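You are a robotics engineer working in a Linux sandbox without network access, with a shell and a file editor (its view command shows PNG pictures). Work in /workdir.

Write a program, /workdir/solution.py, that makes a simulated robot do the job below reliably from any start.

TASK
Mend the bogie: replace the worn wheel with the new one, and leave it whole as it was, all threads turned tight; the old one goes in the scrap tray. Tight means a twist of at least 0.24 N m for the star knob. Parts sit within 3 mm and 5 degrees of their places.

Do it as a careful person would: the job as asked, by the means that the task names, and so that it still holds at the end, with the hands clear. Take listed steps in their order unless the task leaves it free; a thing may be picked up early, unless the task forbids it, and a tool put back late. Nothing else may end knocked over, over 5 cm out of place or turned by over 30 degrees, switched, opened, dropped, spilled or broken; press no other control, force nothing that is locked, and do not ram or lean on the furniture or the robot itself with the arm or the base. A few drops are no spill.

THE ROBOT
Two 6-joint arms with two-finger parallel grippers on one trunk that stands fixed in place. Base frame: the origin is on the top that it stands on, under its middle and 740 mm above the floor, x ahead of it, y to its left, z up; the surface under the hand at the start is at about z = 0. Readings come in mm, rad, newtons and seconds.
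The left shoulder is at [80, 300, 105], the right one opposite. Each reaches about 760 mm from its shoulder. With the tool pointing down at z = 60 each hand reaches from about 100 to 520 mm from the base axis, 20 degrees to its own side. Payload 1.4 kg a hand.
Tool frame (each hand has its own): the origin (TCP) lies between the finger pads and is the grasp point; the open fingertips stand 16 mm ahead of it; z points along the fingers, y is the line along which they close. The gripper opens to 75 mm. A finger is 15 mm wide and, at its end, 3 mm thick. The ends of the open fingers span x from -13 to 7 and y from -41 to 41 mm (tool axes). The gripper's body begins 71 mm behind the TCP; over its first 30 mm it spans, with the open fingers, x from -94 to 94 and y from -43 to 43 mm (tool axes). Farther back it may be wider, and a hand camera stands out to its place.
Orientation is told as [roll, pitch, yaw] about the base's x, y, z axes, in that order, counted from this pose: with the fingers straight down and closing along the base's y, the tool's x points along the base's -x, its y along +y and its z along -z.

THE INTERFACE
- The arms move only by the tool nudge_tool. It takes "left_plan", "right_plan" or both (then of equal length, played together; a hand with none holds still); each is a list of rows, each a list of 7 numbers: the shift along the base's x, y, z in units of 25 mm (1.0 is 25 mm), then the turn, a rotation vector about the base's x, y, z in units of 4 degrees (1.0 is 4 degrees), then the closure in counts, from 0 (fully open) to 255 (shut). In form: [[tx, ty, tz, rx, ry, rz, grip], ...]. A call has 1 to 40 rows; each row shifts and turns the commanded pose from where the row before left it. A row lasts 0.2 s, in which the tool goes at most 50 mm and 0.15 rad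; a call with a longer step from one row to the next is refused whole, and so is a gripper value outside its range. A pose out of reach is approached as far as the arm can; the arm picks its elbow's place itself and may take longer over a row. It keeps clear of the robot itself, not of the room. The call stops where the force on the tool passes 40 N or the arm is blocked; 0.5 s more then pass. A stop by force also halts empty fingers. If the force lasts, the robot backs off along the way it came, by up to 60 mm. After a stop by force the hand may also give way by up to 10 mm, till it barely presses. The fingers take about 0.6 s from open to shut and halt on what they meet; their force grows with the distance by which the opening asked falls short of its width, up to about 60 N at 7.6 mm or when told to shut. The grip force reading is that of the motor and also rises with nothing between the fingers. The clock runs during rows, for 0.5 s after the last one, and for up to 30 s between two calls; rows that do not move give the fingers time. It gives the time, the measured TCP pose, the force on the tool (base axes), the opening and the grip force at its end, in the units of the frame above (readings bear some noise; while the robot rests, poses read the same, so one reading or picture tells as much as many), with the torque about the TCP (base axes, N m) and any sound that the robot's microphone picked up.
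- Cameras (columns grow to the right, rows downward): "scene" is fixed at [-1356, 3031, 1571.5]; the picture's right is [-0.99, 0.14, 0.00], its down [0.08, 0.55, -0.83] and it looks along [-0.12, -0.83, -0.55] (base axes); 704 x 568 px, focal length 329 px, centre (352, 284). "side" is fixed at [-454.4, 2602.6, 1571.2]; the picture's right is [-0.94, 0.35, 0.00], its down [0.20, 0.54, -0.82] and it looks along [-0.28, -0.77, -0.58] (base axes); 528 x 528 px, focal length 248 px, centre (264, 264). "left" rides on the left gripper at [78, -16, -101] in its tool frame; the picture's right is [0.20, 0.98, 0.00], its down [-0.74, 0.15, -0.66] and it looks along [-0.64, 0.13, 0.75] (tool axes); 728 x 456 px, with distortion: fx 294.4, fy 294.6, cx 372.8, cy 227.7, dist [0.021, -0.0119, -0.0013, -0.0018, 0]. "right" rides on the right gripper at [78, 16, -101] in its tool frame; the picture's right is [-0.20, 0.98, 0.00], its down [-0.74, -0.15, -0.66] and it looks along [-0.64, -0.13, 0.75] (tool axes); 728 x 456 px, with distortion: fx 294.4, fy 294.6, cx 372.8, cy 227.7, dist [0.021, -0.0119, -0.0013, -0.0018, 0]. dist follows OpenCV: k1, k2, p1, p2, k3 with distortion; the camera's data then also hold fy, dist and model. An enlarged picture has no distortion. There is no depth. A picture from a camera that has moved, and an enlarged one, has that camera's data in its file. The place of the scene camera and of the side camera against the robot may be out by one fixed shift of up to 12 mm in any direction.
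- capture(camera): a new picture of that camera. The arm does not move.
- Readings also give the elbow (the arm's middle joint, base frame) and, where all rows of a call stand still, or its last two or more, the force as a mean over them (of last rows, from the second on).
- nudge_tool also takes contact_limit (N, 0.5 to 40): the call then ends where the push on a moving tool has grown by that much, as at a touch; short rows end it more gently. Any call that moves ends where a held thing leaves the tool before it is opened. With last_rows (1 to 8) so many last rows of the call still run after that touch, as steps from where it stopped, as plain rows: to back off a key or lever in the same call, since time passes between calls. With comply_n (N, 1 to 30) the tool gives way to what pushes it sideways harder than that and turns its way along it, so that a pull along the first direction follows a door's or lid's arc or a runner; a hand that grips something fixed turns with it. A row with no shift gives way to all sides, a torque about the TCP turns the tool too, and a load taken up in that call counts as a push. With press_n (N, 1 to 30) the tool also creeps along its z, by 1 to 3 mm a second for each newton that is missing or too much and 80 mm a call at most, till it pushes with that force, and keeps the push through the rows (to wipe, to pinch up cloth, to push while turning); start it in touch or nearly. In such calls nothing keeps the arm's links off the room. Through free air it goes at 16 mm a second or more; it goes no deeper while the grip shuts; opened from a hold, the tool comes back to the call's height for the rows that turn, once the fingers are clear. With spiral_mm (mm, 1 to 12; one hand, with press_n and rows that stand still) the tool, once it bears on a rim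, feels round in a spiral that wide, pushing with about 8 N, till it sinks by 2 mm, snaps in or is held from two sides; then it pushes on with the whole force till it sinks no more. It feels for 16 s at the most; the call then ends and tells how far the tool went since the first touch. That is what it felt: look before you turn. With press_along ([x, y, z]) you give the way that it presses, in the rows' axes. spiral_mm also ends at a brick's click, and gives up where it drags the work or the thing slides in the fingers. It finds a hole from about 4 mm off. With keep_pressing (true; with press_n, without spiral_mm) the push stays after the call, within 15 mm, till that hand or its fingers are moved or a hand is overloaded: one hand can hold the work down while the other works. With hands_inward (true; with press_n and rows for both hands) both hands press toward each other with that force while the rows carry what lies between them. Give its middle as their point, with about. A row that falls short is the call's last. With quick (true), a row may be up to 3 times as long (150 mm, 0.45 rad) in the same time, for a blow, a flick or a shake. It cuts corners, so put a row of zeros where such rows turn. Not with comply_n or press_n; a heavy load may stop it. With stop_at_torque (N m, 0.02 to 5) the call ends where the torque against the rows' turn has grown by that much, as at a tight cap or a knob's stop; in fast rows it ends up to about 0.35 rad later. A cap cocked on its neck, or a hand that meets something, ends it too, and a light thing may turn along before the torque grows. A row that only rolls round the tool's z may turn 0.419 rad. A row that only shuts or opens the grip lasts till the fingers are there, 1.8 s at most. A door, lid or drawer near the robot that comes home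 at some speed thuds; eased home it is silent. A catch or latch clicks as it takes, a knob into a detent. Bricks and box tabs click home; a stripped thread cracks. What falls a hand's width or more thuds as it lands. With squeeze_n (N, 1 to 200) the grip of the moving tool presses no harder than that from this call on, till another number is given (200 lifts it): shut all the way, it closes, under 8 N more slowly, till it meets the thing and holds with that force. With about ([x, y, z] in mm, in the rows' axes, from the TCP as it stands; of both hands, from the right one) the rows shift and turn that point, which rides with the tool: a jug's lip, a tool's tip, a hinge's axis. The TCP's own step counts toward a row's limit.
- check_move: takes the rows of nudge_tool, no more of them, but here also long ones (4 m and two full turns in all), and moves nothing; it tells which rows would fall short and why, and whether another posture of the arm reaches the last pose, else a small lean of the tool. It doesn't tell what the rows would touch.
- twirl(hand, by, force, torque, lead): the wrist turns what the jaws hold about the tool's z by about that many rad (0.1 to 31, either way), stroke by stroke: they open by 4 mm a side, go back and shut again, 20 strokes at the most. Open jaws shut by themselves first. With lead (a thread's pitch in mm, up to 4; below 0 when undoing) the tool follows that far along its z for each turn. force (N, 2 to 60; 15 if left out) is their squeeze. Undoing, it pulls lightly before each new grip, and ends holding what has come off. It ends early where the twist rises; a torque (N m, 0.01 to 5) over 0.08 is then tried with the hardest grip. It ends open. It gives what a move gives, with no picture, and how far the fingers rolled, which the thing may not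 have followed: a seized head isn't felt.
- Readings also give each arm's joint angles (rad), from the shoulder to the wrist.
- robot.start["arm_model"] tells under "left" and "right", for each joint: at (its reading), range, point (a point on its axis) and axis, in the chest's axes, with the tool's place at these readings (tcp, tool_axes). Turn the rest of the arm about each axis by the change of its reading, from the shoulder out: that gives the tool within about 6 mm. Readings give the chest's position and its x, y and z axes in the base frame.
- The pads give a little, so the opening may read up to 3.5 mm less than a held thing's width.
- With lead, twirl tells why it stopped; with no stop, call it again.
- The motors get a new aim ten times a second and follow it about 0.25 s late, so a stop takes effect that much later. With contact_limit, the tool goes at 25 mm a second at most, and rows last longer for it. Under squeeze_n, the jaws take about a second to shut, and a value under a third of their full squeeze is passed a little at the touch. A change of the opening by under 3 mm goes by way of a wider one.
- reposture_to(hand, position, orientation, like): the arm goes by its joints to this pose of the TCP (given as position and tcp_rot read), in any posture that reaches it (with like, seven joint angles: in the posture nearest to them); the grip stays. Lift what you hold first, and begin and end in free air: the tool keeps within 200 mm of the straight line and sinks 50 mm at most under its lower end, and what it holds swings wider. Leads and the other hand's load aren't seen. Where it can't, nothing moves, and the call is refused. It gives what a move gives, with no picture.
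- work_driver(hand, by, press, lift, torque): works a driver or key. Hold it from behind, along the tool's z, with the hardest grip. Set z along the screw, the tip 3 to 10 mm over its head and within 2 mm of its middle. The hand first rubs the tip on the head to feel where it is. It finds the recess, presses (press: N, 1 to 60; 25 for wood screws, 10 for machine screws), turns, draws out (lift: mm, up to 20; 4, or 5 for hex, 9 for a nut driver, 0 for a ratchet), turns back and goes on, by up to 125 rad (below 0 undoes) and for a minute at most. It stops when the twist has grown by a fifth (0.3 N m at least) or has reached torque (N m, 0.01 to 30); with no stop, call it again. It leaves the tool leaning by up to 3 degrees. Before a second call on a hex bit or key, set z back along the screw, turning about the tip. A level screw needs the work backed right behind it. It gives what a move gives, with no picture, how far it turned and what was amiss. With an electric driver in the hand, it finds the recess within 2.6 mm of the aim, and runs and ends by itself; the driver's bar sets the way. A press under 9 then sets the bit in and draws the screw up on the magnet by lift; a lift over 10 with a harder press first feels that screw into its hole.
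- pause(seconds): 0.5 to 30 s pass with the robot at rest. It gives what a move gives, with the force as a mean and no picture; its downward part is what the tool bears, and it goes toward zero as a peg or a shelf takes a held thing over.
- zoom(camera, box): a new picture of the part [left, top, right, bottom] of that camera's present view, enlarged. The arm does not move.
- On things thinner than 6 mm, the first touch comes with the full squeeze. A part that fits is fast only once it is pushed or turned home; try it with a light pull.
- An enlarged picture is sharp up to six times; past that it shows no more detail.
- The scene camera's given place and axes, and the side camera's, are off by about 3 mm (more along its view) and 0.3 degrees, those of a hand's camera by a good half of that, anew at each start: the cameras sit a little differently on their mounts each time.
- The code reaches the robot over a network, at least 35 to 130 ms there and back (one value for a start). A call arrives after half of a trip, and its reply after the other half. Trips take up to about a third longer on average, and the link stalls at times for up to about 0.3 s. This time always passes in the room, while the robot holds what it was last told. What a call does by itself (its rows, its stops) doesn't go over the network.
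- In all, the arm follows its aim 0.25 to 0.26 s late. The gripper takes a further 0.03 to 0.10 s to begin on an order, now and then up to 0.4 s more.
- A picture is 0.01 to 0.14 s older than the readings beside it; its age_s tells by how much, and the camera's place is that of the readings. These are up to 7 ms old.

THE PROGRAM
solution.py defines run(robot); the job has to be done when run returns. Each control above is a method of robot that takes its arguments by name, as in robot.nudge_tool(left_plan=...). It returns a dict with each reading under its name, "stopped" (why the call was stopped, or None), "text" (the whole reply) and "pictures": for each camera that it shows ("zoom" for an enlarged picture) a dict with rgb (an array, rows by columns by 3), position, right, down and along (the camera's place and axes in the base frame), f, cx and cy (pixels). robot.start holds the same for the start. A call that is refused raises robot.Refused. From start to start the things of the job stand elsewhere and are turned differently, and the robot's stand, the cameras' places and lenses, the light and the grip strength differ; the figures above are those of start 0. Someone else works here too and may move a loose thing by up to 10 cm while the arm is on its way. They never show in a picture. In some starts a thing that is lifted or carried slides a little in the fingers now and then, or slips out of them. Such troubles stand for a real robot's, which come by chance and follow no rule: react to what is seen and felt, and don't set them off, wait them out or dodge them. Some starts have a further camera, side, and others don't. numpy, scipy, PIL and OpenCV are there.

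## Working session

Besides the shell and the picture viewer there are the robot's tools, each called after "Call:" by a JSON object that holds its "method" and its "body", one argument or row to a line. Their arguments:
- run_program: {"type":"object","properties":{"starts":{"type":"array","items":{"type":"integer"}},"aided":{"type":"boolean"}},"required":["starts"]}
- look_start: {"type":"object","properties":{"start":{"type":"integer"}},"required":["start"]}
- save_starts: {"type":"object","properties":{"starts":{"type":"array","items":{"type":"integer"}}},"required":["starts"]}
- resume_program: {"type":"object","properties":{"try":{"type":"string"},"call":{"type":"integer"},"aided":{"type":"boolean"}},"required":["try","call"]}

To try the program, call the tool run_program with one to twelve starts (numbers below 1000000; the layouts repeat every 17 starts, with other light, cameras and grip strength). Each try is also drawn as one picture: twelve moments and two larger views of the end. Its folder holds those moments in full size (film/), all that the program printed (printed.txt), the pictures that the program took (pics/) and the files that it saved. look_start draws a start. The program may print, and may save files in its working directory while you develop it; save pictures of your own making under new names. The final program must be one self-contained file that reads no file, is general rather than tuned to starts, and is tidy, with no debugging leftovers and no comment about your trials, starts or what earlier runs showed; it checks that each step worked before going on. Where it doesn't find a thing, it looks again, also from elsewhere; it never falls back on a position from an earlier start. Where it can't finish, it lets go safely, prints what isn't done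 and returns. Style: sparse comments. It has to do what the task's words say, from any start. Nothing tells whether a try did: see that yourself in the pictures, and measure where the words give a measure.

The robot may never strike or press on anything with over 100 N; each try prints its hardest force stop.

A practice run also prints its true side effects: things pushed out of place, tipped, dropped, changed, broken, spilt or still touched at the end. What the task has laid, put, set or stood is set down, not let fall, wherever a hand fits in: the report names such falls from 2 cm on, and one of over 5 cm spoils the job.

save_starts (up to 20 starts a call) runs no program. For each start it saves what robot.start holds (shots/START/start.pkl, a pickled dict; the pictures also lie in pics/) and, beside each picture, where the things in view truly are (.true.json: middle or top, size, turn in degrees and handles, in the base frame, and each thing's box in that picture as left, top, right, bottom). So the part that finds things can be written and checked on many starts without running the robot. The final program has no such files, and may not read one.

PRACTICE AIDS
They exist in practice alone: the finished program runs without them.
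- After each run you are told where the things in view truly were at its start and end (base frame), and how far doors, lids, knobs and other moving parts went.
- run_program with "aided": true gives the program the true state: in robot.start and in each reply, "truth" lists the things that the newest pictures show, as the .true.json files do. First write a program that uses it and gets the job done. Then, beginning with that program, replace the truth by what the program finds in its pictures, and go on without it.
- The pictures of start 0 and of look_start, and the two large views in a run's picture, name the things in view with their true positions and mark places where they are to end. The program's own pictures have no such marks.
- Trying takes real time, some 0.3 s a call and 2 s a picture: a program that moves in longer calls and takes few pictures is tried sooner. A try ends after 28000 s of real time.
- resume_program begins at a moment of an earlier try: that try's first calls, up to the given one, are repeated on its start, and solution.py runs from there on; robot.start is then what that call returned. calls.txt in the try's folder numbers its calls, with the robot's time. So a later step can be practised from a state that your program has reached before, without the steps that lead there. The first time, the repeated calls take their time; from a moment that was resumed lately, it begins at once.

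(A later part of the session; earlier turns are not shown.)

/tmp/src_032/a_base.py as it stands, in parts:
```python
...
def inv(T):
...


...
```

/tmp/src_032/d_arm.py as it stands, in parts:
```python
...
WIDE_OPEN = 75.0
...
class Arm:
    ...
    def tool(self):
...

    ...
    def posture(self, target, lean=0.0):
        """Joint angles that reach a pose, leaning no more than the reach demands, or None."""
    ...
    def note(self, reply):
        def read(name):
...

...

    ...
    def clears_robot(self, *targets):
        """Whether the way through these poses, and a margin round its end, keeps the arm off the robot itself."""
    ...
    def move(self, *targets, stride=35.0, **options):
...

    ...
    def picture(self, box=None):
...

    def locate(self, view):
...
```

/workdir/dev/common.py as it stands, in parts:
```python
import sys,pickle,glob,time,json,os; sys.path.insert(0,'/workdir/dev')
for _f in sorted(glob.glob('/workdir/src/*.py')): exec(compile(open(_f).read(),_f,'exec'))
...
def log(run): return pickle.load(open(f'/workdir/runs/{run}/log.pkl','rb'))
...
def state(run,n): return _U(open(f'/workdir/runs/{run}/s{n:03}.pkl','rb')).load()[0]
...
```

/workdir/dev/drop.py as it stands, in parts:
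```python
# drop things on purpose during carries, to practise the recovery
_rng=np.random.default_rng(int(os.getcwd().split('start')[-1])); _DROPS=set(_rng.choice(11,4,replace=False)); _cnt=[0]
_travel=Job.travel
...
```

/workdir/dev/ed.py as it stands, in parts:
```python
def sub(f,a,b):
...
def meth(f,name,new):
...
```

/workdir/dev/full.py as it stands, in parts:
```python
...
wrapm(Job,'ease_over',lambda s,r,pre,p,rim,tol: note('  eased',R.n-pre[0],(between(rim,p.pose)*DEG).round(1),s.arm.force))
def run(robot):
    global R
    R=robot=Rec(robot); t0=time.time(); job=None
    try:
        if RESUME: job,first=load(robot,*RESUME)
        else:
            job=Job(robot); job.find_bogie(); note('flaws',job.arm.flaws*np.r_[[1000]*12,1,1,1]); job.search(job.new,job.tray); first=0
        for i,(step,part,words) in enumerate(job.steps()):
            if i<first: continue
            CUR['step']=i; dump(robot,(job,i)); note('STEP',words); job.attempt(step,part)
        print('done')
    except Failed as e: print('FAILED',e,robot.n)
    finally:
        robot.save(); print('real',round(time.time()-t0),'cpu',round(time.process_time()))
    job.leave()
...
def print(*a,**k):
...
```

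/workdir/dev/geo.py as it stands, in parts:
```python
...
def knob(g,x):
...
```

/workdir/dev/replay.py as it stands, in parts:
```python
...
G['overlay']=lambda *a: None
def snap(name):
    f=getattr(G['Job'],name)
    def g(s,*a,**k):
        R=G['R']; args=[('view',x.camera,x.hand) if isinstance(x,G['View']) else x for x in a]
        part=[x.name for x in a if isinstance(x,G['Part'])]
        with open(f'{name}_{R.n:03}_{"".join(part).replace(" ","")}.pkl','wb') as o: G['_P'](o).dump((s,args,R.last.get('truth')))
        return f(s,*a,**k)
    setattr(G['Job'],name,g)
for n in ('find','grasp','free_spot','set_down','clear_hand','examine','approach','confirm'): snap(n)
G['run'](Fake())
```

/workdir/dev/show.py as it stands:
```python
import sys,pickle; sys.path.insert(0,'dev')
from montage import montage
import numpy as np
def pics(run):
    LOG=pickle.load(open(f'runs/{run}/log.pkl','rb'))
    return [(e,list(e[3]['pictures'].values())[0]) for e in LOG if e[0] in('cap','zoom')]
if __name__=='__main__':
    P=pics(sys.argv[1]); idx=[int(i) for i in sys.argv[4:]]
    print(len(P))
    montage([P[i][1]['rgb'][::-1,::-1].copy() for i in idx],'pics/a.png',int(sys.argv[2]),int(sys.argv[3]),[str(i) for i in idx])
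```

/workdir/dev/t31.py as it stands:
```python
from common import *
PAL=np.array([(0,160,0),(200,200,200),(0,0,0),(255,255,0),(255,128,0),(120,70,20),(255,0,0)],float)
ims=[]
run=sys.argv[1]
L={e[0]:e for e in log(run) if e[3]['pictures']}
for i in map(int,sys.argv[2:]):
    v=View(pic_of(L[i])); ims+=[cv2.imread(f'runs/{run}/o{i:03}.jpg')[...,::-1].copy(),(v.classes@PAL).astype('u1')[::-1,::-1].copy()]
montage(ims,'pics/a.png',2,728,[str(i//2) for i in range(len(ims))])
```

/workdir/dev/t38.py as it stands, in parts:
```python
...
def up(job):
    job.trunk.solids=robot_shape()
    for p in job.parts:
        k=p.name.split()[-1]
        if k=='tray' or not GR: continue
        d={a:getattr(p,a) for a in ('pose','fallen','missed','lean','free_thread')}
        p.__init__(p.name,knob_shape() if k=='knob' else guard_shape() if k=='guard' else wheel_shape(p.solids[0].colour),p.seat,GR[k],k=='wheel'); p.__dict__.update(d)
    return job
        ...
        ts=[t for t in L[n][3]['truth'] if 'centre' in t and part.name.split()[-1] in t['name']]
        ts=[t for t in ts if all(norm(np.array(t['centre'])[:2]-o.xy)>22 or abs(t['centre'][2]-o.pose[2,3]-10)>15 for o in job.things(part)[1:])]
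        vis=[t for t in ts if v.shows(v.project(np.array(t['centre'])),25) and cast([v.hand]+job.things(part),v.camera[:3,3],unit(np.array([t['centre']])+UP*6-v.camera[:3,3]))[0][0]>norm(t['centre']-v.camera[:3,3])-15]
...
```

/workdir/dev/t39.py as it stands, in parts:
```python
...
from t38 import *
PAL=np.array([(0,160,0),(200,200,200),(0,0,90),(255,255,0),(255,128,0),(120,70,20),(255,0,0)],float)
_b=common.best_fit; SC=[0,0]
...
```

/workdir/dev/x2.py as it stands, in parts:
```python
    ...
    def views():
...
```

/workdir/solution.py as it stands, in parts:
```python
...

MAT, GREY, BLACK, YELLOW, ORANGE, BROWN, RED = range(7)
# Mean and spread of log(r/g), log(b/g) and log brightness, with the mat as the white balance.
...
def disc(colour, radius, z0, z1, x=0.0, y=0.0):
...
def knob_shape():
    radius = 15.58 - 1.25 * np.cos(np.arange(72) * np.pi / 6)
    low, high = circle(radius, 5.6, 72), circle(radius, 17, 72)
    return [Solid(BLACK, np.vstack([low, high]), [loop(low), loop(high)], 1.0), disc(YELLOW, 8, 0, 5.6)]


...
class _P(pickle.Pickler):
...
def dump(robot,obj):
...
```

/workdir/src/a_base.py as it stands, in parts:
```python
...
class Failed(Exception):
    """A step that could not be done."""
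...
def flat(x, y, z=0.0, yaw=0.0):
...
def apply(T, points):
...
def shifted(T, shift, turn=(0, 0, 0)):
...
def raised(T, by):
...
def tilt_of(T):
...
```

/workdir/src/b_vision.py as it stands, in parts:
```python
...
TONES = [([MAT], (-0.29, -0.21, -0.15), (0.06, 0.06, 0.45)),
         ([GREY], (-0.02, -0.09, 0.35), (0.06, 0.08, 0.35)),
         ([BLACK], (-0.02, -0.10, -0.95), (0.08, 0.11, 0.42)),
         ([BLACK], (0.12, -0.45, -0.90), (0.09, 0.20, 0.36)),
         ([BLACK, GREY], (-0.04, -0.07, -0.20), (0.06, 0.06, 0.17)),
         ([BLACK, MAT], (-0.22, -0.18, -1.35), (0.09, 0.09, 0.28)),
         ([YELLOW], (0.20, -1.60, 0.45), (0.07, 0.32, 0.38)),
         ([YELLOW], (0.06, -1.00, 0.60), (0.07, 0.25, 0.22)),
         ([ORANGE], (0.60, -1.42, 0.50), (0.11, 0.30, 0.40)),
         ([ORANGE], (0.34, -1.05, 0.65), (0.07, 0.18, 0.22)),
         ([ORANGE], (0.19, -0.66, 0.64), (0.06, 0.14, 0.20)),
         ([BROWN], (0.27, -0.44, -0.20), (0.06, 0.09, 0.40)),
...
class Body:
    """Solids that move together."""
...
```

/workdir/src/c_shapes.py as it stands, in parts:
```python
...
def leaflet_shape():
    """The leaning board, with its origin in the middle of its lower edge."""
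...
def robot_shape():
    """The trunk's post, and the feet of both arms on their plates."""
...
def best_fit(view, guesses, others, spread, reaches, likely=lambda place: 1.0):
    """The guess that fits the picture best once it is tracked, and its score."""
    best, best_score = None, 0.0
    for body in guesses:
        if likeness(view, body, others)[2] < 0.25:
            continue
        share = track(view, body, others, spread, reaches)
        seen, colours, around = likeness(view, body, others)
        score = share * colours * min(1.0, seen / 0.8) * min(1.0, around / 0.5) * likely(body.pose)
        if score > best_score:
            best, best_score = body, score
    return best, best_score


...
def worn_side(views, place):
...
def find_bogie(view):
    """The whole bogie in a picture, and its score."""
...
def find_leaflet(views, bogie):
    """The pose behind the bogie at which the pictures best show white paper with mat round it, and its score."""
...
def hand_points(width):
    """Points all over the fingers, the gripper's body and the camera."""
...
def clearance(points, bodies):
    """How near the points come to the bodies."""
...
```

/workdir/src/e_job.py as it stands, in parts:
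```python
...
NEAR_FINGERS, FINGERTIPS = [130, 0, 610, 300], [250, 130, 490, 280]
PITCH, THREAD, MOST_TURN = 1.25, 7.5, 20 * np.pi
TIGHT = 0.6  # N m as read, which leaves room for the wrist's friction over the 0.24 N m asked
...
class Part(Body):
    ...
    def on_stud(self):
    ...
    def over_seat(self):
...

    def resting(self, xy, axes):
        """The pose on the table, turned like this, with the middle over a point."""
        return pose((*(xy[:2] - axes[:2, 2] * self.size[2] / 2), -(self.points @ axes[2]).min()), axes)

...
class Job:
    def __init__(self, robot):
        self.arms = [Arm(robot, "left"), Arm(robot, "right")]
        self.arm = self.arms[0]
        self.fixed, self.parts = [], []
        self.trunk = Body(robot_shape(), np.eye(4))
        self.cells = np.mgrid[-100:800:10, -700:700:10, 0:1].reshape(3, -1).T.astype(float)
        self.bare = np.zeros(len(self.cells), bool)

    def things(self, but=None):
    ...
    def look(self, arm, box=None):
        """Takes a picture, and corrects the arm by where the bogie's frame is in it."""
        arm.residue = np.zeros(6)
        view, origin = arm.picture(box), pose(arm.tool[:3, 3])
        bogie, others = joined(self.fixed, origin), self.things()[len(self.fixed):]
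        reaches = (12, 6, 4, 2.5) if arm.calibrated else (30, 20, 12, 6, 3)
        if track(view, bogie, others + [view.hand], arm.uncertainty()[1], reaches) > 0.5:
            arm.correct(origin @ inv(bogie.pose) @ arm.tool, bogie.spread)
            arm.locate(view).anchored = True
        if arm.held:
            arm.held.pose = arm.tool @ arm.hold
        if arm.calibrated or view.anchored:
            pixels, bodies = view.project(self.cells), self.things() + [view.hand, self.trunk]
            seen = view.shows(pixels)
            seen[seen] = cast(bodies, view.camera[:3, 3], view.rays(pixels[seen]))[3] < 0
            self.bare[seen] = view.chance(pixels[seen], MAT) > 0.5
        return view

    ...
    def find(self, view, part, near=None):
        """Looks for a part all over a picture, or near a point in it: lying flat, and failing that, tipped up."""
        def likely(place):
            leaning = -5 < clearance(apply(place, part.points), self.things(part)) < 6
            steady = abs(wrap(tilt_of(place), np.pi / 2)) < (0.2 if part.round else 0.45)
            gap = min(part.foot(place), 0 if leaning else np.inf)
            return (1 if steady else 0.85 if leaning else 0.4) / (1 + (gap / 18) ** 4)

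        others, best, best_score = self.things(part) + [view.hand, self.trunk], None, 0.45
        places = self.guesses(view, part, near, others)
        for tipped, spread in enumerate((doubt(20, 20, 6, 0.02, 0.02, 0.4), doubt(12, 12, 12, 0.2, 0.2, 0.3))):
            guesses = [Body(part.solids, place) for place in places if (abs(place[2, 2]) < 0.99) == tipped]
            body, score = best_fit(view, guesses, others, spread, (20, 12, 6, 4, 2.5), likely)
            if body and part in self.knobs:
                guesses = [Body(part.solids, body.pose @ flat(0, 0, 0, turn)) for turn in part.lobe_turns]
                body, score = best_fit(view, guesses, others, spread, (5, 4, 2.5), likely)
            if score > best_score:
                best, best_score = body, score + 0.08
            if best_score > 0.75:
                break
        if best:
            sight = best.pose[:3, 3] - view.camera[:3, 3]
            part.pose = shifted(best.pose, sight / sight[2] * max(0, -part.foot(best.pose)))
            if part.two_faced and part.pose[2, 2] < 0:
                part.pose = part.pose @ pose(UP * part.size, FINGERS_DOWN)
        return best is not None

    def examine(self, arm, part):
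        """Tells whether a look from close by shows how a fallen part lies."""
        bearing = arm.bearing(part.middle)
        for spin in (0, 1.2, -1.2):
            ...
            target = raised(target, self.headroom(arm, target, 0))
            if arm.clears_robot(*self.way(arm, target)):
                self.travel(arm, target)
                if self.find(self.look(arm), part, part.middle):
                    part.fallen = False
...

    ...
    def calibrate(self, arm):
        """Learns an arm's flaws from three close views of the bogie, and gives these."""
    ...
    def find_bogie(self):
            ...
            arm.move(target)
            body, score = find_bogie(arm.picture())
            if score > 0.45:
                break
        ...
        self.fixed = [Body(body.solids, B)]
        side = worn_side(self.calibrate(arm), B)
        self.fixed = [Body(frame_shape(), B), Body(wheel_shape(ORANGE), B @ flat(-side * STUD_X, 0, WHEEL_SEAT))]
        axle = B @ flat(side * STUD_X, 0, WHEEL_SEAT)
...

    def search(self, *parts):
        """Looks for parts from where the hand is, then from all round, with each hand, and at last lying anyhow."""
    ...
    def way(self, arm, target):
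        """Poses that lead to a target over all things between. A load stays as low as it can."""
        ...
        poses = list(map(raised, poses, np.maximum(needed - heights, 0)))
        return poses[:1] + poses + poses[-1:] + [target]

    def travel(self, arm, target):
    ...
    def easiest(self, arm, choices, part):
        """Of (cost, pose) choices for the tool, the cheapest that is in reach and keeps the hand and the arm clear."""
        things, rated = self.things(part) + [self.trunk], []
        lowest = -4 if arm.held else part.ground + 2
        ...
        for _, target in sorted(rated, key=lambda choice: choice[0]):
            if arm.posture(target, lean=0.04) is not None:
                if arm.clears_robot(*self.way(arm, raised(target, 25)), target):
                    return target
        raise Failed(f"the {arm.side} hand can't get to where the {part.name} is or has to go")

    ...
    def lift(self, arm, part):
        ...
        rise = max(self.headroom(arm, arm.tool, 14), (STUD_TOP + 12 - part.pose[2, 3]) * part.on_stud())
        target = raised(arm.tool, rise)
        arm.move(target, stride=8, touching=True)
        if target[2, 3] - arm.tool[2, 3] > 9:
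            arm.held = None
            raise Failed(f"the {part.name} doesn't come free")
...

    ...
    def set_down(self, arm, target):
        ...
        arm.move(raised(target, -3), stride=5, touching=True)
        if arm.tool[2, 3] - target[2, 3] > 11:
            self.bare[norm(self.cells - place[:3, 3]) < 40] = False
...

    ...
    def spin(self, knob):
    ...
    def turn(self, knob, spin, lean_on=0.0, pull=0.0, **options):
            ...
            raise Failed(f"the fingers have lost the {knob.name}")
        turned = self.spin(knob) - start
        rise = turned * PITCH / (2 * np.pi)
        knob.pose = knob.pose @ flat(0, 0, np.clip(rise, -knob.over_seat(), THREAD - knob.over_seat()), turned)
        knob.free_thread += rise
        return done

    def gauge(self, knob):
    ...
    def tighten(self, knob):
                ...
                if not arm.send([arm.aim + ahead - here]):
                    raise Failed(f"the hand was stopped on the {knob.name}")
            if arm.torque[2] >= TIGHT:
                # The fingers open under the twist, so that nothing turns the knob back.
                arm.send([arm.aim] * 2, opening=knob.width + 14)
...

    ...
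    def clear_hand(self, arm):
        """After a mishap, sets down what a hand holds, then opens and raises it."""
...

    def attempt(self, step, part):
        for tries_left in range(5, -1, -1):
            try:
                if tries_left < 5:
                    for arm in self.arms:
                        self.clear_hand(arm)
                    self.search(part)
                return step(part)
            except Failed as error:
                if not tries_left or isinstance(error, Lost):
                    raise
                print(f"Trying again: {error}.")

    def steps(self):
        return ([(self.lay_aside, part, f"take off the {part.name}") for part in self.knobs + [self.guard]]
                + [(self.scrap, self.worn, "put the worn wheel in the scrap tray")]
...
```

View /workdir/pics/a.png

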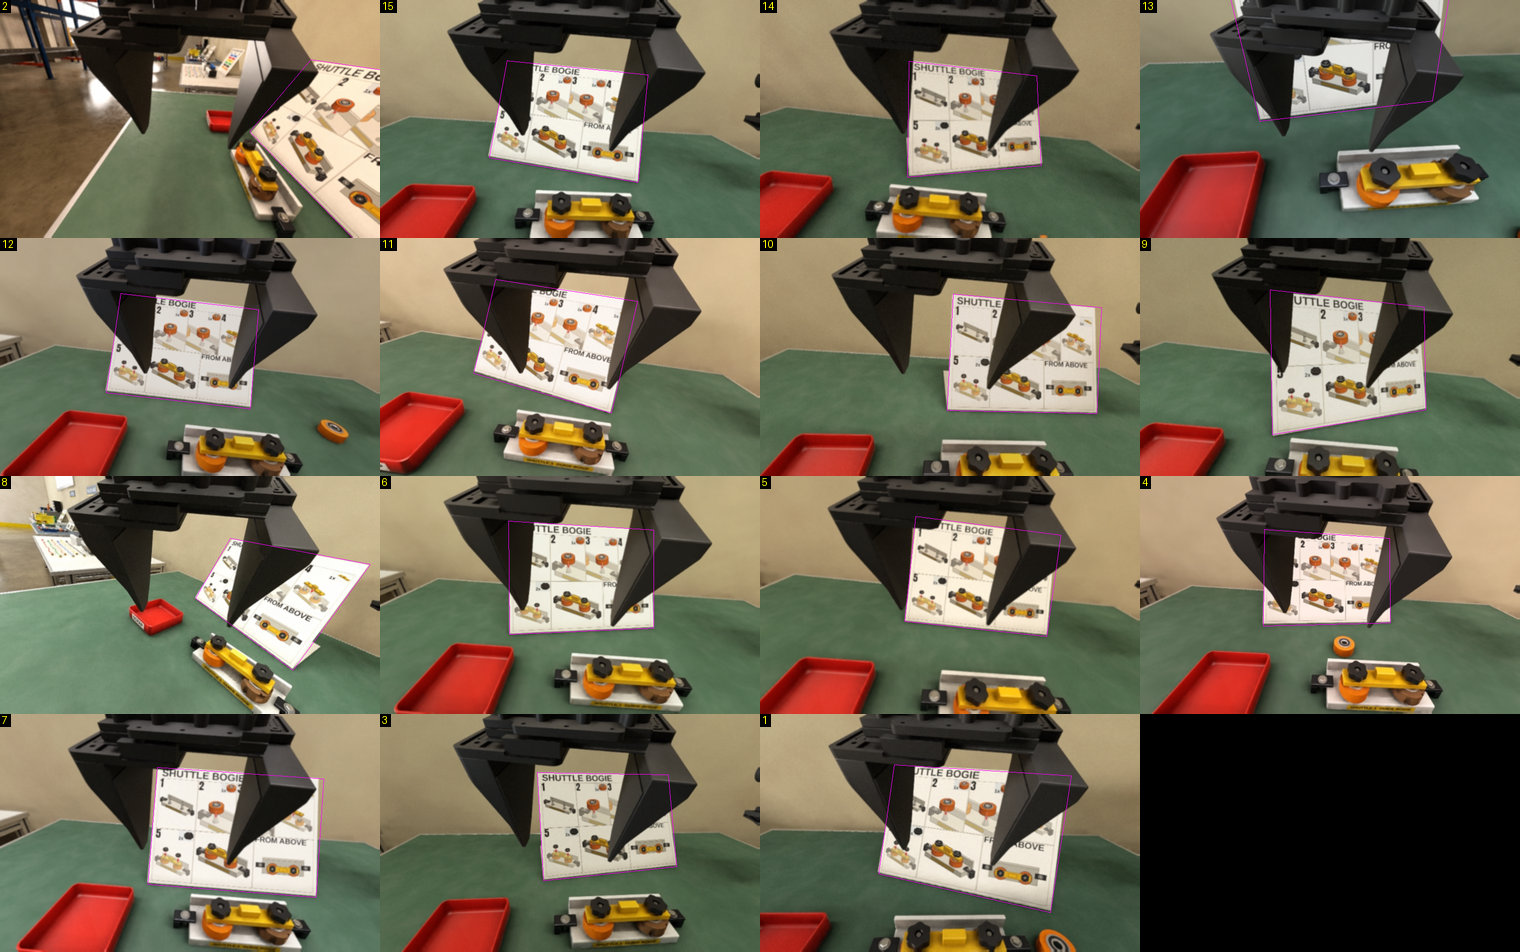

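```bash
cd /workdir; export OMP_NUM_THREADS=1; cat > dev/t42.py <<'EOF'
from common import *
seen=set()
for r in sorted(glob.glob('runs/030_*')+glob.glob('runs/029_*'))[::-1]+['runs/032_start57','runs/031_start58','runs/032_start66']:
    s=int(r.split('start')[1])
    L=log(r[5:]); T={}
    for e in L:
        for t in e[3].get('truth',[]): T.setdefault(t['name'],t)
    job=state(r[5:],int(sorted(glob.glob(r+'/s*.pkl'))[-1][-7:-4])); B=job.fixed[0].pose
    g,l=T['wheel guard'],T['leaflet']; TB=flat(*g['centre'][:2],0,np.radians(g['yaw'])); TL=flat(*l['centre'][:2],0,np.radians(l['yaw']))
    leaf=Body(leaflet_shape(),B@inv(TB)@TL@flat(0,-97)); out=[]
    for arm in job.arms:
        best=(999,0); prev=None
        for n,nm,kw,rep in L:
            if nm!='nudge_tool': continue
            pl=kw.get(arm.side+'_plan')
            if pl and prev and len(pl)>2:
                arm.note(prev); arm.residue*=0; T0=arm.tool
                for row_ in pl:
                    T0=shifted(T0,np.array(row_[:3])*25,np.radians(row_[3:6])*4); best=min(best,(round(clearance(apply(T0,hand_points(60)),[leaf])),n))
            prev=rep
        out.append(best)
    print(r[5:],s%17,out)
EOF
python3 dev/t42.py
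```

```text
030_start8 8 [(86, 155), (61, 130)]
030_start41 7 [(55, 176), (59, 120)]
030_start38 4 [(51, 129), (999, 0)]
030_start36 2 [(44, 132)]
030_start30 13 [(75, 122), (999, 0)]
030_start26 9 [(27, 81), (999, 0)]
030_start25 8 [(97, 205), (61, 139)]
030_start22 5 [(148, 112), (999, 0)]
030_start20 3 [(70, 105), (158, 112)]
030_start15 15 [(88, 27), (999, 0)]
030_start14 14 [(64, 115), (999, 0)]
030_start10 10 [(98, 103), (999, 0)]
029_start7 7 [(54, 25), (62, 123)]
029_start6 6 [(64, 107), (208, 109)]
029_start19 2 [(47, 134)]
029_start14 14 [(58, 355), (190, 36)]
029_start12 12 [(105, 109), (73, 125)]
029_start11 11 [(79, 95), (999, 0)]
029_start10 10 [(96, 104), (75, 146)]
029_start1 1 [(30, 124), (999, 0)]
032_start57 6 [(-52, 57), (207, 194)]
031_start58 7 [(57, 21), (131, 112)]
032_start66 15 [(87, 247), (999, 0)]
```

```bash
cd /workdir; export OMP_NUM_THREADS=1; f(){ awk "\$1>=$2 && \$1<=$3" runs/032_start$1/trace.txt | grep -v ' look \|line_up\|turn ' | cut -c1-200; }; f 66 88 200; f 66 345 480
```

```text
88 PRINT DROPPED guard 88 [217. 125.  43.] 0
88 PRINT Trying again: the guard isn't in the fingers.
90   find guard True (0.93, 0.98, 20) [239.9 162.5  14.2] yaw -146.1 tilt 89.4 [([253.0, 154.0, 13.0], -104.0, 90)] 30
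93   find guard True (0.86, 0.98, 19) [240.8 162.6  13.3] yaw -46.2 tilt 89.9 [([253.0, 154.0, 13.0], -104.0, 90)] 34
96   confirm guard True (0.83, 0.99, 1) [240.9 162.8  13.5] yaw -118.0 tilt 89.8 [([253.0, 154.0, 13.0], -104.0, 90)]
99   settle True 1 [ 1.7 -0.2 -0.3 -0.2 -0.2 -0.3]
102   confirm guard True (0.7, 0.82, 1) [244.  160.9  51.8] yaw 150.7 tilt 90.0 [([256.0, 152.0, 51.0], -103.0, 90)]
105   confirm guard True (0.48, 0.81, 1) [152.3  75.2  26.3] yaw -72.1 tilt 45.5 [([159.0, 75.0, 32.0], -67.0, 47)]
108   confirm guard True (0.21, 0.26, 1) [156.4  81.9  14.5] yaw -77.7 tilt 46.3 [([177.0, 85.0, 11.0], -68.0, 111)]
111   find guard True (0.89, 1.0, 14) [166.1  84.3  17.7] yaw 113.0 tilt 110.5 [([177.0, 85.0, 11.0], -68.0, 111)] 44
114   confirm guard True (0.98, 0.99, 1) [165.2  85.6  17. ] yaw 110.3 tilt 110.6 [([177.0, 85.0, 11.0], -68.0, 111)]
120   settle True 3 [ 0.5 -1.2 -1.4  0.1 -0.2 -0.1]
121   reach_down 6
124   confirm guard True (0.28, 0.42, 1) [162.8  83.7  27.2] yaw 112.2 tilt 113.1 [([170.0, 84.0, 25.0], -67.0, 90)]
127   confirm guard True (0.2, 0.42, 1) [137.8  67.4  23. ] yaw 120.6 tilt 58.8 [([135.0, 60.0, 24.0], 120.0, 38)]
130   confirm guard False (0.01, 0.03, 1) [139.1  63.3  16.8] yaw 122.6 tilt 57.4 [([139.0, 60.0, 13.0], 120.0, 0)]
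133   find guard True (0.74, 1.0, 14) [136.1  67.2  24.6] yaw -59.6 tilt 179.1 [([139.0, 60.0, 13.0], 120.0, 0)] 52
136   confirm guard True (0.86, 1.0, 1) [139.9  63.2  11.6] yaw -59.3 tilt 178.2 [([139.0, 60.0, 13.0], 120.0, 0)]
142   settle False 4 [-2.6  4.2  3.7  0.9  0.5  0. ]
145   settle True 2 [-0.2 -1.2 -3.3  0.4  0.1 -0.1]
150   settle False 4 [-0.1  0.9  3.6  0.4  0.  -0.1]
155   settle False 4 [ 0.3  1.8 -1.1  0.  -0.1  0.2]
160   settle False 4 [-0.2  1.3  3.5 -0.1  0.  -0.1]
163   settle True 2 [ 1.7 -1.7 -2.6 -0.2 -0.1  0.2]
164 PRINT Trying again: the fingers don't get round the guard.
166   find guard True (0.82, 1.0, 3) [134.9  68.   24.7] yaw -59.4 tilt 178.6 [([139.0, 60.0, 13.0], 120.0, 0)] 54
169   confirm guard True (0.83, 0.98, 1) [138.6  63.7  11.7] yaw -59.4 tilt 178.5 [([139.0, 60.0, 13.0], 120.0, 0)]
173   settle True 1 [ 1.1 -0.9 -2.7  0.1  0.   0. ]
177   settle True 3 [-0.4  1.3  3.4  0.3  0.2  0. ]
177   reach_down 7
179 PRINT Trying again: the guard doesn't come free.
181   find guard True (0.73, 1.0, 3) [130.   63.3  24.7] yaw -59.2 tilt 179.0 [([133.0, 56.0, 13.0], 120.0, 0)] 56
184   confirm guard True (0.78, 0.98, 1) [132.9  59.3  11.8] yaw -59.1 tilt 179.4 [([133.0, 56.0, 13.0], 120.0, 0)]
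190   settle False 4 [-2.5  4.3  2.7  0.9  0.5 -0. ]
195   settle False 4 [-1.   0.8 -2.7  0.3  0.2 -0.1]
196   reach_down 11
199   confirm guard True (0.74, 1.0, 1) [130.1  56.5  32.9] yaw -59.1 tilt 179.5 [([130.0, 53.0, 34.0], 120.0, 0)]
345 PRINT DROPPED guard 345 [238.  87.  91.] 0
345 PRINT Trying again: the guard isn't in the fingers.
347   find guard True (0.85, 0.98, 26) [210.2  45.2   1.2] yaw 31.9 tilt 1.0 [([209.0, 41.0, 13.0], 31.0, 0)] 159
350   find guard True (0.78, 0.97, 14) [206.2  47.9  24.6] yaw -148.2 tilt 179.2 [([209.0, 41.0, 13.0], 31.0, 0)] 162
353   confirm guard True (0.88, 0.98, 1) [210.2  45.9  11.7] yaw -148.0 tilt 177.8 [([209.0, 41.0, 13.0], 31.0, 0)]
359   settle False 4 [-4.6  2.1  3.1  0.4  1.  -0.1]
361   settle True 1 [ 1.   1.5 -3.1 -0.3 -0.6  0.1]
366   settle False 4 [-1.3  2.4  3.3  0.5  0.2  0. ]
371   settle False 4 [ 0.8  0.3 -2.   0.2  0.1  0.1]
373   settle True 1 [-0.1  1.5  3.5  0.2  0.2  0. ]
373   reach_down 19
376   confirm guard False (0.05, 0.1, 1) [210.9  47.2  34. ] yaw -147.9 tilt 178.3 [([203.0, 51.0, 35.0], 30.0, 1)]
379   confirm guard True (0.82, 0.95, 1) [206.5  50.6  11.3] yaw -148.5 tilt 179.9 [([205.0, 47.0, 13.0], 31.0, 0)]
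379 PRINT Trying again: the guard has turned in the fingers.
381   find guard True (0.87, 1.0, 14) [202.5  47.4  24.8] yaw -148.3 tilt 179.0 [([205.0, 47.0, 13.0], 31.0, 0)] 167
384   find guard True (0.82, 0.97, 14) [201.2  53.9  24.7] yaw -148.4 tilt 179.2 [([205.0, 47.0, 13.0], 31.0, 0)] 170
387   confirm guard True (0.79, 1.0, 1) [204.2  51.6  11.8] yaw -148.5 tilt 178.6 [([205.0, 47.0, 13.0], 31.0, 0)]
393   settle False 4 [-1.8  4.   2.9  0.9  0.4  0. ]
397   settle True 3 [-1.  -0.2 -3.5 -0.   0.2 -0.2]
402   settle False 4 [-1.5  3.1  3.   0.5  0.5  0.1]
405   settle True 2 [ 1.2 -1.6 -1.2 -0.5 -0.1  0. ]
406   reach_down 18
409   confirm guard True (0.7, 0.97, 1) [201.8  58.8  32.4] yaw -146.8 tilt 179.5 [([200.0, 55.0, 34.0], 33.0, 0)]
412   confirm guard True (0.79, 0.9, 1) [193.5  13.6  22.9] yaw 31.5 tilt 136.6 [([191.0, 14.0, 23.0], -149.0, 44)]
415   confirm guard False (0.22, 0.26, 1) [198.9   4.1  20. ] yaw 32.2 tilt 133.3 [([203.0, -8.0, 13.0], -150.0, 0)]
418   find guard True (0.77, 0.98, 14) [200.3  -1.9  24.7] yaw -149.0 tilt 178.9 [([203.0, -8.0, 13.0], -150.0, 0)] 178
421   confirm guard True (0.8, 0.98, 1) [202.9  -4.3  12.4] yaw -149.1 tilt 177.9 [([203.0, -8.0, 13.0], -150.0, 0)]
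427   settle False 4 [-1.8  3.4  3.1  0.9  0.5  0.1]
431   settle True 3 [-0.1  1.5 -3.5  0.5 -0.  -0. ]
436   settle False 4 [-0.9  2.2  3.8  0.3  0.  -0. ]
440   settle True 3 [-0.1  0.9 -2.2  0.   0.3 -0.1]
444   settle True 3 [-0.   0.4  3.4  0.2 -0.2  0.1]
444   reach_down 22
446 PRINT Trying again: the guard doesn't come free.
448   find guard True (0.68, 0.98, 3) [200.4   9.1  24.6] yaw -148.4 tilt 179.2 [([197.0, 2.0, 13.0], -149.0, 0)] 179
451   confirm guard True (0.74, 0.94, 1) [198.5   5.6  12.4] yaw -148.0 tilt 178.6 [([197.0, 2.0, 13.0], -149.0, 0)]
455   settle True 1 [ 0.3  0.3 -1.5 -0.3 -0.2 -0. ]
456   reach_down 4
459   confirm guard True (0.73, 0.99, 1) [193.4  11.1  31.8] yaw -148.5 tilt 179.0 [([193.0, 8.0, 32.0], -149.0, 1)]
462   confirm guard True (0.8, 0.9, 1) [203.9   0.9  25.2] yaw -150.6 tilt 134.2 [([202.0, 2.0, 25.0], -152.0, 44)]
463 PRINT   [463] stopped in row 3 (left hand): the force on the tool passed its limit at 40 N (the readings are from after the stop)
465   confirm guard True (0.4, 0.47, 1) [204.    0.9  18.7] yaw -149.7 tilt 133.5 [([207.0, -11.0, 13.0], -151.0, 0)]
468   find guard True (0.83, 0.97, 14) [205.   -4.2  24.6] yaw 29.2 tilt 179.0 [([207.0, -11.0, 13.0], -151.0, 0)] 188
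471   confirm guard True (0.81, 0.97, 1) [206.7  -6.   13.4] yaw 29.2 tilt 177.1 [([207.0, -11.0, 13.0], -151.0, 0)]
477   settle False 4 [-2.7  3.7  2.4  1.   0.5  0. ]
```

```bash
cd /workdir; export OMP_NUM_THREADS=1; cat > /tmp/e.py <<'EOF'
import sys; sys.path.insert(0,'/workdir/dev')
from ed import *
sub(J,"        self.fixed, self.parts = [], []\n","        self.fixed, self.parts, self.leaflets = [], [], []\n")
sub(J,"self.things() + [view.hand, self.trunk]\n","self.things() + [view.hand, self.trunk] + self.leaflets\n")
sub(J,'''            return (1 if steady else 0.85 if leaning else 0.4) / (1 + (gap / 18) ** 4)

        others, best, best_score = self.things(part) + [view.hand, self.trunk], None, 0.45''','''            return (1 if tilt_of(place) < 0.2 else 0.9 if steady else 0.8 if leaning else 0.4) / (1 + (gap / 25) ** 2)

        others, best, best_score = self.things(part) + [view.hand, self.trunk] + self.leaflets, None, 0.4''')
sub(J,"best, best_score = body, score + 0.08","best, best_score = body, score")
sub(J,"if best_score > 0.75:","if best_score > 0.68:")
sub(J,"            if arm.clears_robot(*self.way(arm, target)):\n","            if self.passable(arm, target):\n")
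sub(J,'''            if arm.posture(target, lean=0.04) is not None:
                if arm.clears_robot(*self.way(arm, raised(target, 25)), target):
                    return target
''','''            if arm.posture(target, lean=0.04) is not None and self.passable(arm, raised(target, 25), target):
                return target
''')
sub(J,"things, rated = self.things(part) + [self.trunk], []","things, rated = self.things(part) + [self.trunk] + self.leaflets, []")
sub(J,'''        return poses[:1] + poses + poses[-1:] + [target]
''','''        gaps = [clearance(apply(T, hand_points(WIDE_OPEN)), self.leaflets) for T in poses + [target]]
        if min(gaps) < min(8, gaps[0] - 3):
            raise Failed("the leaflet is in the way")
        return poses[:1] + poses + poses[-1:] + [target]

    def passable(self, arm, target, *further):
        try:
            return arm.clears_robot(*self.way(arm, target), *further)
        except Failed:
            return False
''')
sub(J,'''            body, score = find_bogie(arm.picture())
''','''            view = arm.picture()
            body, score = find_bogie(view)
''')
sub(J,'''        side = worn_side(self.calibrate(arm), B)
''','''        views = [arm.locate(view)] + self.calibrate(arm)
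        side, (place, score) = worn_side(views[1:], B), find_leaflet(views, B)
        self.leaflets = [Body(leaflet_shape(), place)] * bool(score > 0.45)
''')
sub(J,'''        target = raised(arm.tool, rise)
        arm.move(target, stride=8, touching=True)
        if target[2, 3] - arm.tool[2, 3] > 9:
''','''        target, on_stud = raised(arm.tool, rise), part.on_stud()
        arm.move(target, stride=8, touching=True)
        if on_stud and target[2, 3] - arm.tool[2, 3] > 9:
''')
sub(J,"if arm.tool[2, 3] - target[2, 3] > 11:","if arm.tool[2, 3] - target[2, 3] > 16:")
sub(J,'''        turned = self.spin(knob) - start
        rise = turned * PITCH / (2 * np.pi)
        knob.pose = knob.pose @ flat(0, 0, np.clip(rise, -knob.over_seat(), THREAD - knob.over_seat()), turned)
        knob.free_thread += rise
        return done
''','''        knob.screw_by(self.spin(knob) - start)
        return done
''')
sub(J,'''    def resting(self, xy, axes):''','''    def screw_by(self, angle):
        rise = angle * PITCH / (2 * np.pi)
        self.pose = self.pose @ flat(0, 0, np.clip(rise, -self.over_seat(), THREAD - self.over_seat()), angle)
        self.free_thread += rise

    def resting(self, xy, axes):''')
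sub(J,'''                    raise Failed(f"the hand was stopped on the {knob.name}")
''','''                    raise Failed(f"the hand was stopped on the {knob.name}")
                knob.screw_by(-0.1)
''')
meth(J,'attempt','''
    def attempt(self, step, part):
        for tried in range(MOST_TRIES):
            try:
                if tried:
                    for arm in self.arms:
                        self.clear_hand(arm)
                    part.fallen |= not part.on_stud()
                    self.search(part)
                return step(part)
            except Failed as error:
                if tried == MOST_TRIES - 1 or isinstance(error, Lost):
                    raise
                print(f"Trying again: {error}.")
''')
sub(J,"PITCH, THREAD, MOST_TURN = 1.25, 7.5, 20 * np.pi","PITCH, THREAD, MOST_TURN, MOST_TRIES = 1.25, 7.5, 20 * np.pi, 9")
EOF
python3 /tmp/e.py; python3 - <<'EOF'
s=open('/workdir/dev/t38.py').read()
s=s.replace("    job.trunk.solids=robot_shape()\n","    job.trunk.solids=robot_shape(); job.leaflets=getattr(job,'leaflets',[])\n").replace("for o in job.things(part)[1:])","for o in job.things(part)[1:] if o is not job.tray)")
open('/workdir/dev/t38.py','w').write(s)
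EOF
(timeout 560 python3 dev/t38.py 032_start{55,59,66,63,56,57} > /tmp/a.txt 2>&1 & timeout 560 python3 dev/t38.py 032_start{61,65,60} >/tmp/b.txt 2>&1; wait); cat /tmp/a.txt /tmp/b.txt
```

```text
59 250 guard  WRONG 0.59 [334. 171.  13.] 173 ([334.0, 165.0, 13.0], 0) 0.4
59 251 guard  WRONG 0.58 [337. 172.  13.] 173 ([334.0, 165.0, 13.0], 0) 0.4
59 252 guard  WRONG 0.55 [338. 173.  13.] 173 ([334.0, 165.0, 13.0], 0) 0.4
59 253 guard  WRONG 0.6 [334. 170.  13.] 173 ([334.0, 165.0, 13.0], 0) 0.4
66 233 guard fallen WRONG 0.46 [156. -41.  13.] 177 ([159.0, -48.0, 13.0], 0) 2.0
66 277 new wheel fallen FALSE 0.74 [215. 113.  27.] 89 None 4.8
66 280 new wheel fallen FALSE 0.77 [214. 113.  28.] 89 None 3.6
66 663 right knob  FALSE 0.4 [534. 223.   9.] 0 ([147.0, 118.0, 9.0], 0) 2.2
63 222 guard fallen WRONG 0.7 [218.  29.  12.] 0 ([229.0, 24.0, 11.0], 111) 0.7
Counter({'good': 83, 'none': 35, 'WRONG': 6, 'FALSE': 3})
61 112 worn wheel fallen miss 0.12 [261. 279.  41.] 0 ([191.0, 345.0, 26.0], 90) 4.0
60 63 right knob fallen miss 0.38 [241. 194.  56.] 0 ([191.0, 169.0, 9.0], 180) 14.2
60 67 right knob fallen FALSE 0.47 [232. 205.  69.] 121 ([191.0, 169.0, 9.0], 180) 7.4
60 76 right knob fallen WRONG 0.5 [192. 175.   9.] 0 ([191.0, 169.0, 9.0], 180) 9.9
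```

```bash
cd /workdir; export OMP_NUM_THREADS=1; python3 - <<'EOF'
import sys; sys.path.insert(0,'/workdir/dev')
from ed import *
sub(J,'''            if best_score > 0.68:
                break
''','')
EOF
python3 dev/t39.py 032_start60:63,67,76 032_start61:112;  f(){ awk "\$1>=$2 && \$1<=$3" runs/032_start$1/trace.txt | grep -v ' look \|line_up\|turn \|settle' | cut -c1-200; }; f 60 176 186; f 60 290 603 | grep -v 'find right knob False' | head -60
```

```text
[np.float64(0.38), np.float64(0.37), np.float64(0.22), np.float64(0.21)]
63 0.38 [1.   0.43 0.79] 0 0.3
[np.float64(0.07), np.float64(0.07), np.float64(0.37), np.float64(0.47)]
67 0.47 [1.   0.63 0.88] 121 51.2
[np.float64(0.5), np.float64(0.49), np.float64(0.21), np.float64(0.23)]
76 0.49 [1.   0.52 0.9 ] 0 -1.3
[np.float64(0.02), np.float64(0.12)]
112 0.12 [1.   0.62 0.74] 92 -6.6
176   confirm new wheel True (0.78, 0.96, 1) [150.6 209.8   1.3] yaw 38.5 tilt 0.7 [([150.0, 205.0, 13.0], -49.0, 0)]
180 PRINT   [180] stopped in row 6 (left hand): the held thing left the tool
180 PRINT Trying again: the new wheel isn't in the fingers.
182   find new wheel True (0.86, 0.99, 38) [154.7 208.    0.8] yaw -137.1 tilt 0.5 [([154.0, 203.0, 13.0], -48.0, 0)] 220
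185   find new wheel True (0.82, 0.99, 25) [154.3 208.2   1. ] yaw 120.9 tilt 0.5 [([154.0, 203.0, 13.0], -48.0, 0)] 226
297   find right knob True (0.47, 0.67, 3) [199.  209.2   0. ] yaw -14.2 tilt 0.0 [([194.0, 205.0, 16.0], -96.0, 90)] 262
300   confirm right knob False (0.13, 0.23, 3) [199.  209.2   0. ] yaw -14.2 tilt 0.0 [([194.0, 205.0, 16.0], -96.0, 90)]
319   find right knob True (0.45, 0.66, 3) [198.9 209.1   0. ] yaw -14.6 tilt 0.0 [([194.0, 205.0, 16.0], -96.0, 90)] 278
322   confirm right knob False (0.14, 0.26, 3) [198.9 209.1   0. ] yaw -14.6 tilt 0.0 [([194.0, 205.0, 16.0], -96.0, 90)]
360   find right knob True (0.46, 0.85, 6) [186.7 208.6  15.8] yaw -115.9 tilt 85.4 [([194.0, 205.0, 16.0], -96.0, 90)] 329
369   find right knob True (0.64, 0.75, 6) [193.6 214.1   5.8] yaw -99.0 tilt 40.5 [([194.0, 205.0, 16.0], -96.0, 90)] 344
373   confirm right knob False (0.28, 0.34, 3) [193.6 214.1   5.8] yaw -99.0 tilt 40.5 [([194.0, 205.0, 16.0], -96.0, 90)]
420   find right knob True (0.52, 0.71, 6) [191.3 214.    8.9] yaw -83.6 tilt 52.0 [([194.0, 205.0, 16.0], -96.0, 90)] 415
429   find right knob True (0.65, 0.78, 6) [191.5 213.3   8.7] yaw -96.9 tilt 43.9 [([194.0, 205.0, 16.0], -96.0, 90)] 438
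433   confirm right knob False (0.22, 0.3, 3) [191.5 213.3   8.7] yaw -96.9 tilt 43.9 [([194.0, 205.0, 16.0], -96.0, 90)]
452   find right knob True (0.49, 0.71, 3) [199.  209.2   0. ] yaw -13.6 tilt 0.0 [([194.0, 205.0, 16.0], -96.0, 90)] 454
455   confirm right knob False (0.12, 0.22, 3) [199.  209.2   0. ] yaw -13.6 tilt 0.0 [([194.0, 205.0, 16.0], -96.0, 90)]
482   find right knob True (0.45, 0.82, 6) [187.1 207.5  15.4] yaw 62.0 tilt 84.2 [([194.0, 205.0, 16.0], -96.0, 90)] 489
485   find right knob True (0.47, 0.59, 6) [188.6 212.4  15. ] yaw 50.6 tilt 80.9 [([194.0, 205.0, 16.0], -96.0, 90)] 497
490   confirm right knob True (0.48, 0.63, 3) [187.1 212.4  16.3] yaw 8.0 tilt 80.9 [([194.0, 205.0, 16.0], -96.0, 90)]
495   confirm right knob True (0.27, 0.34, 1) [188.8 209.8  30.9] yaw 9.9 tilt 79.8 [([193.0, 205.0, 32.0], -88.0, 90)]
498   confirm right knob False (0.1, 0.15, 1) [161.3 140.9  20.4] yaw 40.8 tilt 45.9 [([167.0, 139.0, 24.0], -119.0, 60)]
501   confirm right knob False (0.05, 0.21, 3) [169.5 139.7  11.6] yaw 41.9 tilt 43.6 [([156.0, 133.0, 9.0], -141.0, 0)]
510   find right knob True (0.71, 0.78, 6) [147.4 138.8   4.5] yaw 98.0 tilt 34.6 [([156.0, 133.0, 9.0], -141.0, 0)] 517
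513   confirm right knob True (0.38, 0.61, 3) [146.6 136.    1.4] yaw 95.9 tilt 34.6 [([156.0, 133.0, 9.0], -141.0, 0)]
536 PRINT Trying again: the fingers don't get round the right knob.
568   find right knob True (0.71, 0.91, 6) [144.8 149.3   5. ] yaw 53.7 tilt 36.6 [([147.0, 135.0, 17.0], 140.0, 90)] 552
571   find right knob True (0.63, 0.71, 6) [154.6 150.1  18. ] yaw -123.1 tilt 89.7 [([147.0, 135.0, 17.0], 140.0, 90)] 555
577   confirm right knob True (0.34, 0.54, 3) [153.8 151.8  26.1] yaw -132.5 tilt 90.5 [([147.0, 135.0, 17.0], 140.0, 90)]
598 PRINT Trying again: the fingers don't get round the right knob.
600   find right knob True (0.54, 0.67, 3) [ 46.4 255.7   0. ] yaw -114.2 tilt 0.0 [] 560
600 PRINT Trying again: the left hand can't get to where the right knob is or has to go.
601   find right knob True (0.47, 0.5, 3) [ 46.5 246.8   0. ] yaw -115.4 tilt 0.0 [] 562
601 PRINT Trying again: a place is out of the arm's reach.
602   find right knob True (0.5, 0.52, 3) [ 46.8 245.8   0. ] yaw -117.4 tilt 0.0 [] 565
602 PRINT Trying again: a place is out of the arm's reach.
603   find right knob True (0.61, 0.64, 3) [ 46.9 245.    0. ] yaw -120.9 tilt 0.0 [] 569
603 PRINT FAILED a place is out of the arm's reach 603
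603 PRINT real 2313 cpu 570
```

View /workdir/pics/a.png

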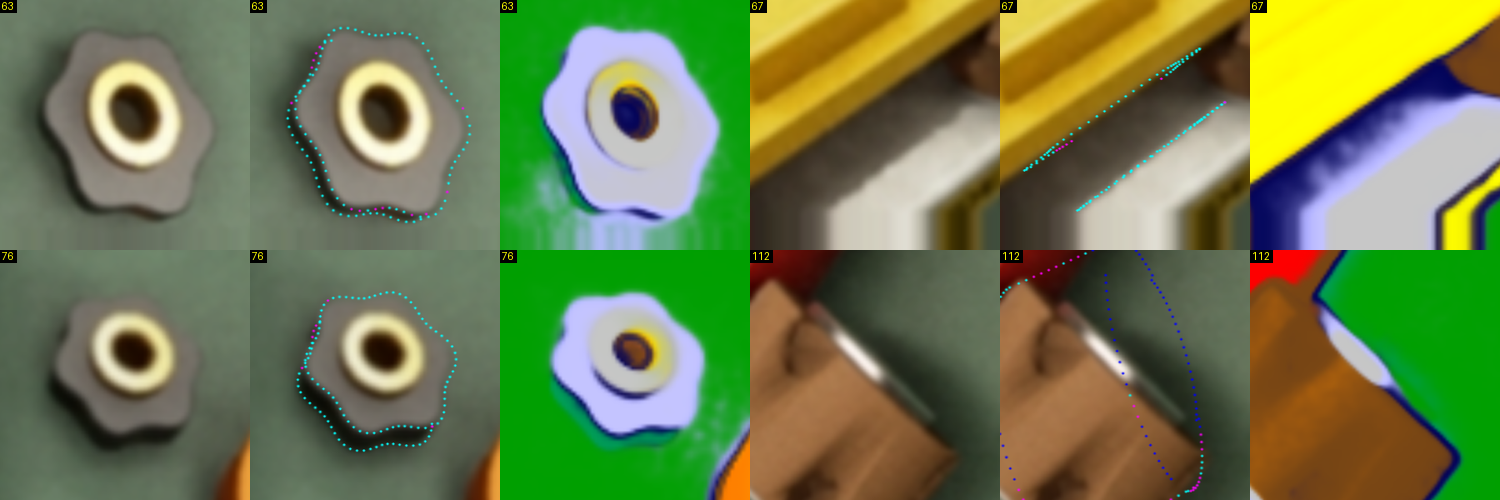

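```bash
cd /workdir; export OMP_NUM_THREADS=1; python3 - <<'EOF'
import sys; sys.path.insert(0,'/workdir/dev')
from ed import *
sub(V,"MAT, GREY, BLACK, YELLOW, ORANGE, BROWN, RED = range(7)","MAT, GREY, BLACK, YELLOW, ORANGE, BROWN, BRASS, RED = range(8)")
sub(V,"([GREY], (-0.02","([GREY, BRASS], (-0.02")
sub(V,"([BLACK], (0.12","([BLACK, BRASS], (0.12")
sub(V,"([YELLOW], (0.20","([YELLOW, BRASS], (0.20")
sub(V,"([YELLOW], (0.06","([YELLOW, BRASS], (0.06")
sub(V,"([ORANGE], (0.34","([ORANGE, BRASS], (0.34")
sub(V,"([ORANGE], (0.19","([ORANGE, BRASS], (0.19")
sub(V,"(-0.04, -0.07, -0.20), (0.06, 0.06, 0.17)","(-0.03, -0.08, -0.25), (0.06, 0.07, 0.22)")
sub(S,"disc(YELLOW, 8, 0, 5.6)","disc(BRASS, 8, 0, 5.6)")
EOF
sed -i 's/(120,70,20),(255,0,0)/(120,70,20),(0,0,0),(255,0,0)/' dev/t39.py dev/t31.py; sed -i "s/(v.classes@PAL).astype/np.einsum('kij,kc->ijc',v.classes,PAL).clip(0,255).astype/" dev/t31.py
python3 dev/t39.py 032_start60:63,67,76,360,369,429,485,510,568,571 032_start62:236,239
sed -i 's/_rng.choice(11,4,replace=False)/_rng.choice(9,2,replace=False)/' dev/drop.py
python3 - <<'EOF'
s=open('/workdir/dev/full.py').read()
s=s.replace("def run(robot):","""def snap(name):
    f=getattr(Job,name)
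    def g(s,*a,**k):
        if CUR.get('retry'):
            args=[('view',x.camera,x.hand) if isinstance(x,View) else x for x in a]; part=[x.name for x in a if isinstance(x,Part)]
            with open(f'{name}_{R.n:03}_{"".join(part).replace(" ","")}.pkl','wb') as o: _P(o).dump((s,args,R.last.get('truth')))
        return f(s,*a,**k)
    setattr(Job,name,g)
def run(robot):
    pickle.dump({k:v for k,v in robot.start.items() if k!='pictures'},open('start.pkl','wb'))""")
open('/workdir/dev/full.py','w').write(s.replace(s[s.index('def snap(name)'):s.index('def run(robot)')],'').replace("'start.pkl'","'begin.pkl'"))
s=open('/workdir/dev/replay.py').read()
s=s.replace('''f'/workdir/shots/{run.split("start")[1]}/start.pkl\'''',"f'/workdir/runs/{run}/begin.pkl'"); open('/workdir/dev/replay.py','w').write(s)
EOF
grep -n begin dev/full.py dev/replay.py | cut -c1-150; dev/mk.sh dev/full.py dev/drop.py; cp solution.py /tmp/sol_033.py
```

```text
[np.float64(0.44), np.float64(0.42), np.float64(0.19), np.float64(0.11)]
63 0.42 [1.   0.58 0.81] 180 5.3
[np.float64(0.13), np.float64(0.15), np.float64(0.41), np.float64(0.43)]
67 0.43 [0.97 0.64 0.89] 121 43.1
[np.float64(0.53), np.float64(0.53), np.float64(0.27), np.float64(0.27)]
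76 0.53 [1.   0.65 0.91] 180 2.3
[np.float64(0.32), np.float64(0.32), np.float64(0.59), np.float64(0.58)]
360 0.58 [0.94 0.72 0.9 ] 86 0.7
[np.float64(0.32), np.float64(0.32), np.float64(0.58), np.float64(0.58)]
369 0.58 [0.87 0.81 0.98] 91 -3.0
[np.float64(0.32), np.float64(0.33), np.float64(0.34), np.float64(0.33)]
429 0.34 [0.98 0.69 0.91] 82 -4.4
[np.float64(0.19), np.float64(0.22), np.float64(0.45), np.float64(0.47)]
485 0.47 [1.   0.77 0.96] 83 2.6
[np.float64(0.75), np.float64(0.76), np.float64(0.4), np.float64(0.18)]
510 0.76 [1.   0.85 0.99] 0 2.4
[np.float64(0.48), np.float64(0.47), np.float64(0.61), np.float64(0.62)]
568 0.62 [1.   0.77 0.98] 90 -4.5
[np.float64(0.31), np.float64(0.32), np.float64(0.66), np.float64(0.66)]
571 0.66 [1.   0.82 0.98] 92 0.9
[np.float64(0.19), np.float64(0.2), np.float64(0.59), np.float64(0.65)]
236 0.65 [1.   0.84 0.98] 90 2.5
[np.float64(0.21), np.float64(0.23), np.float64(0.6), np.float64(0.58)]
239 0.58 [1.   0.85 0.96] 87 5.2
dev/full.py:32:    pickle.dump({k:v for k,v in robot.start.items() if k!='pictures'},open('begin.pkl','wb'))
dev/replay.py:10:    def __init__(s): s.i=0; s.start=pickle.load(open(f'/workdir/runs/{run}/begin.pkl','rb'))
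```

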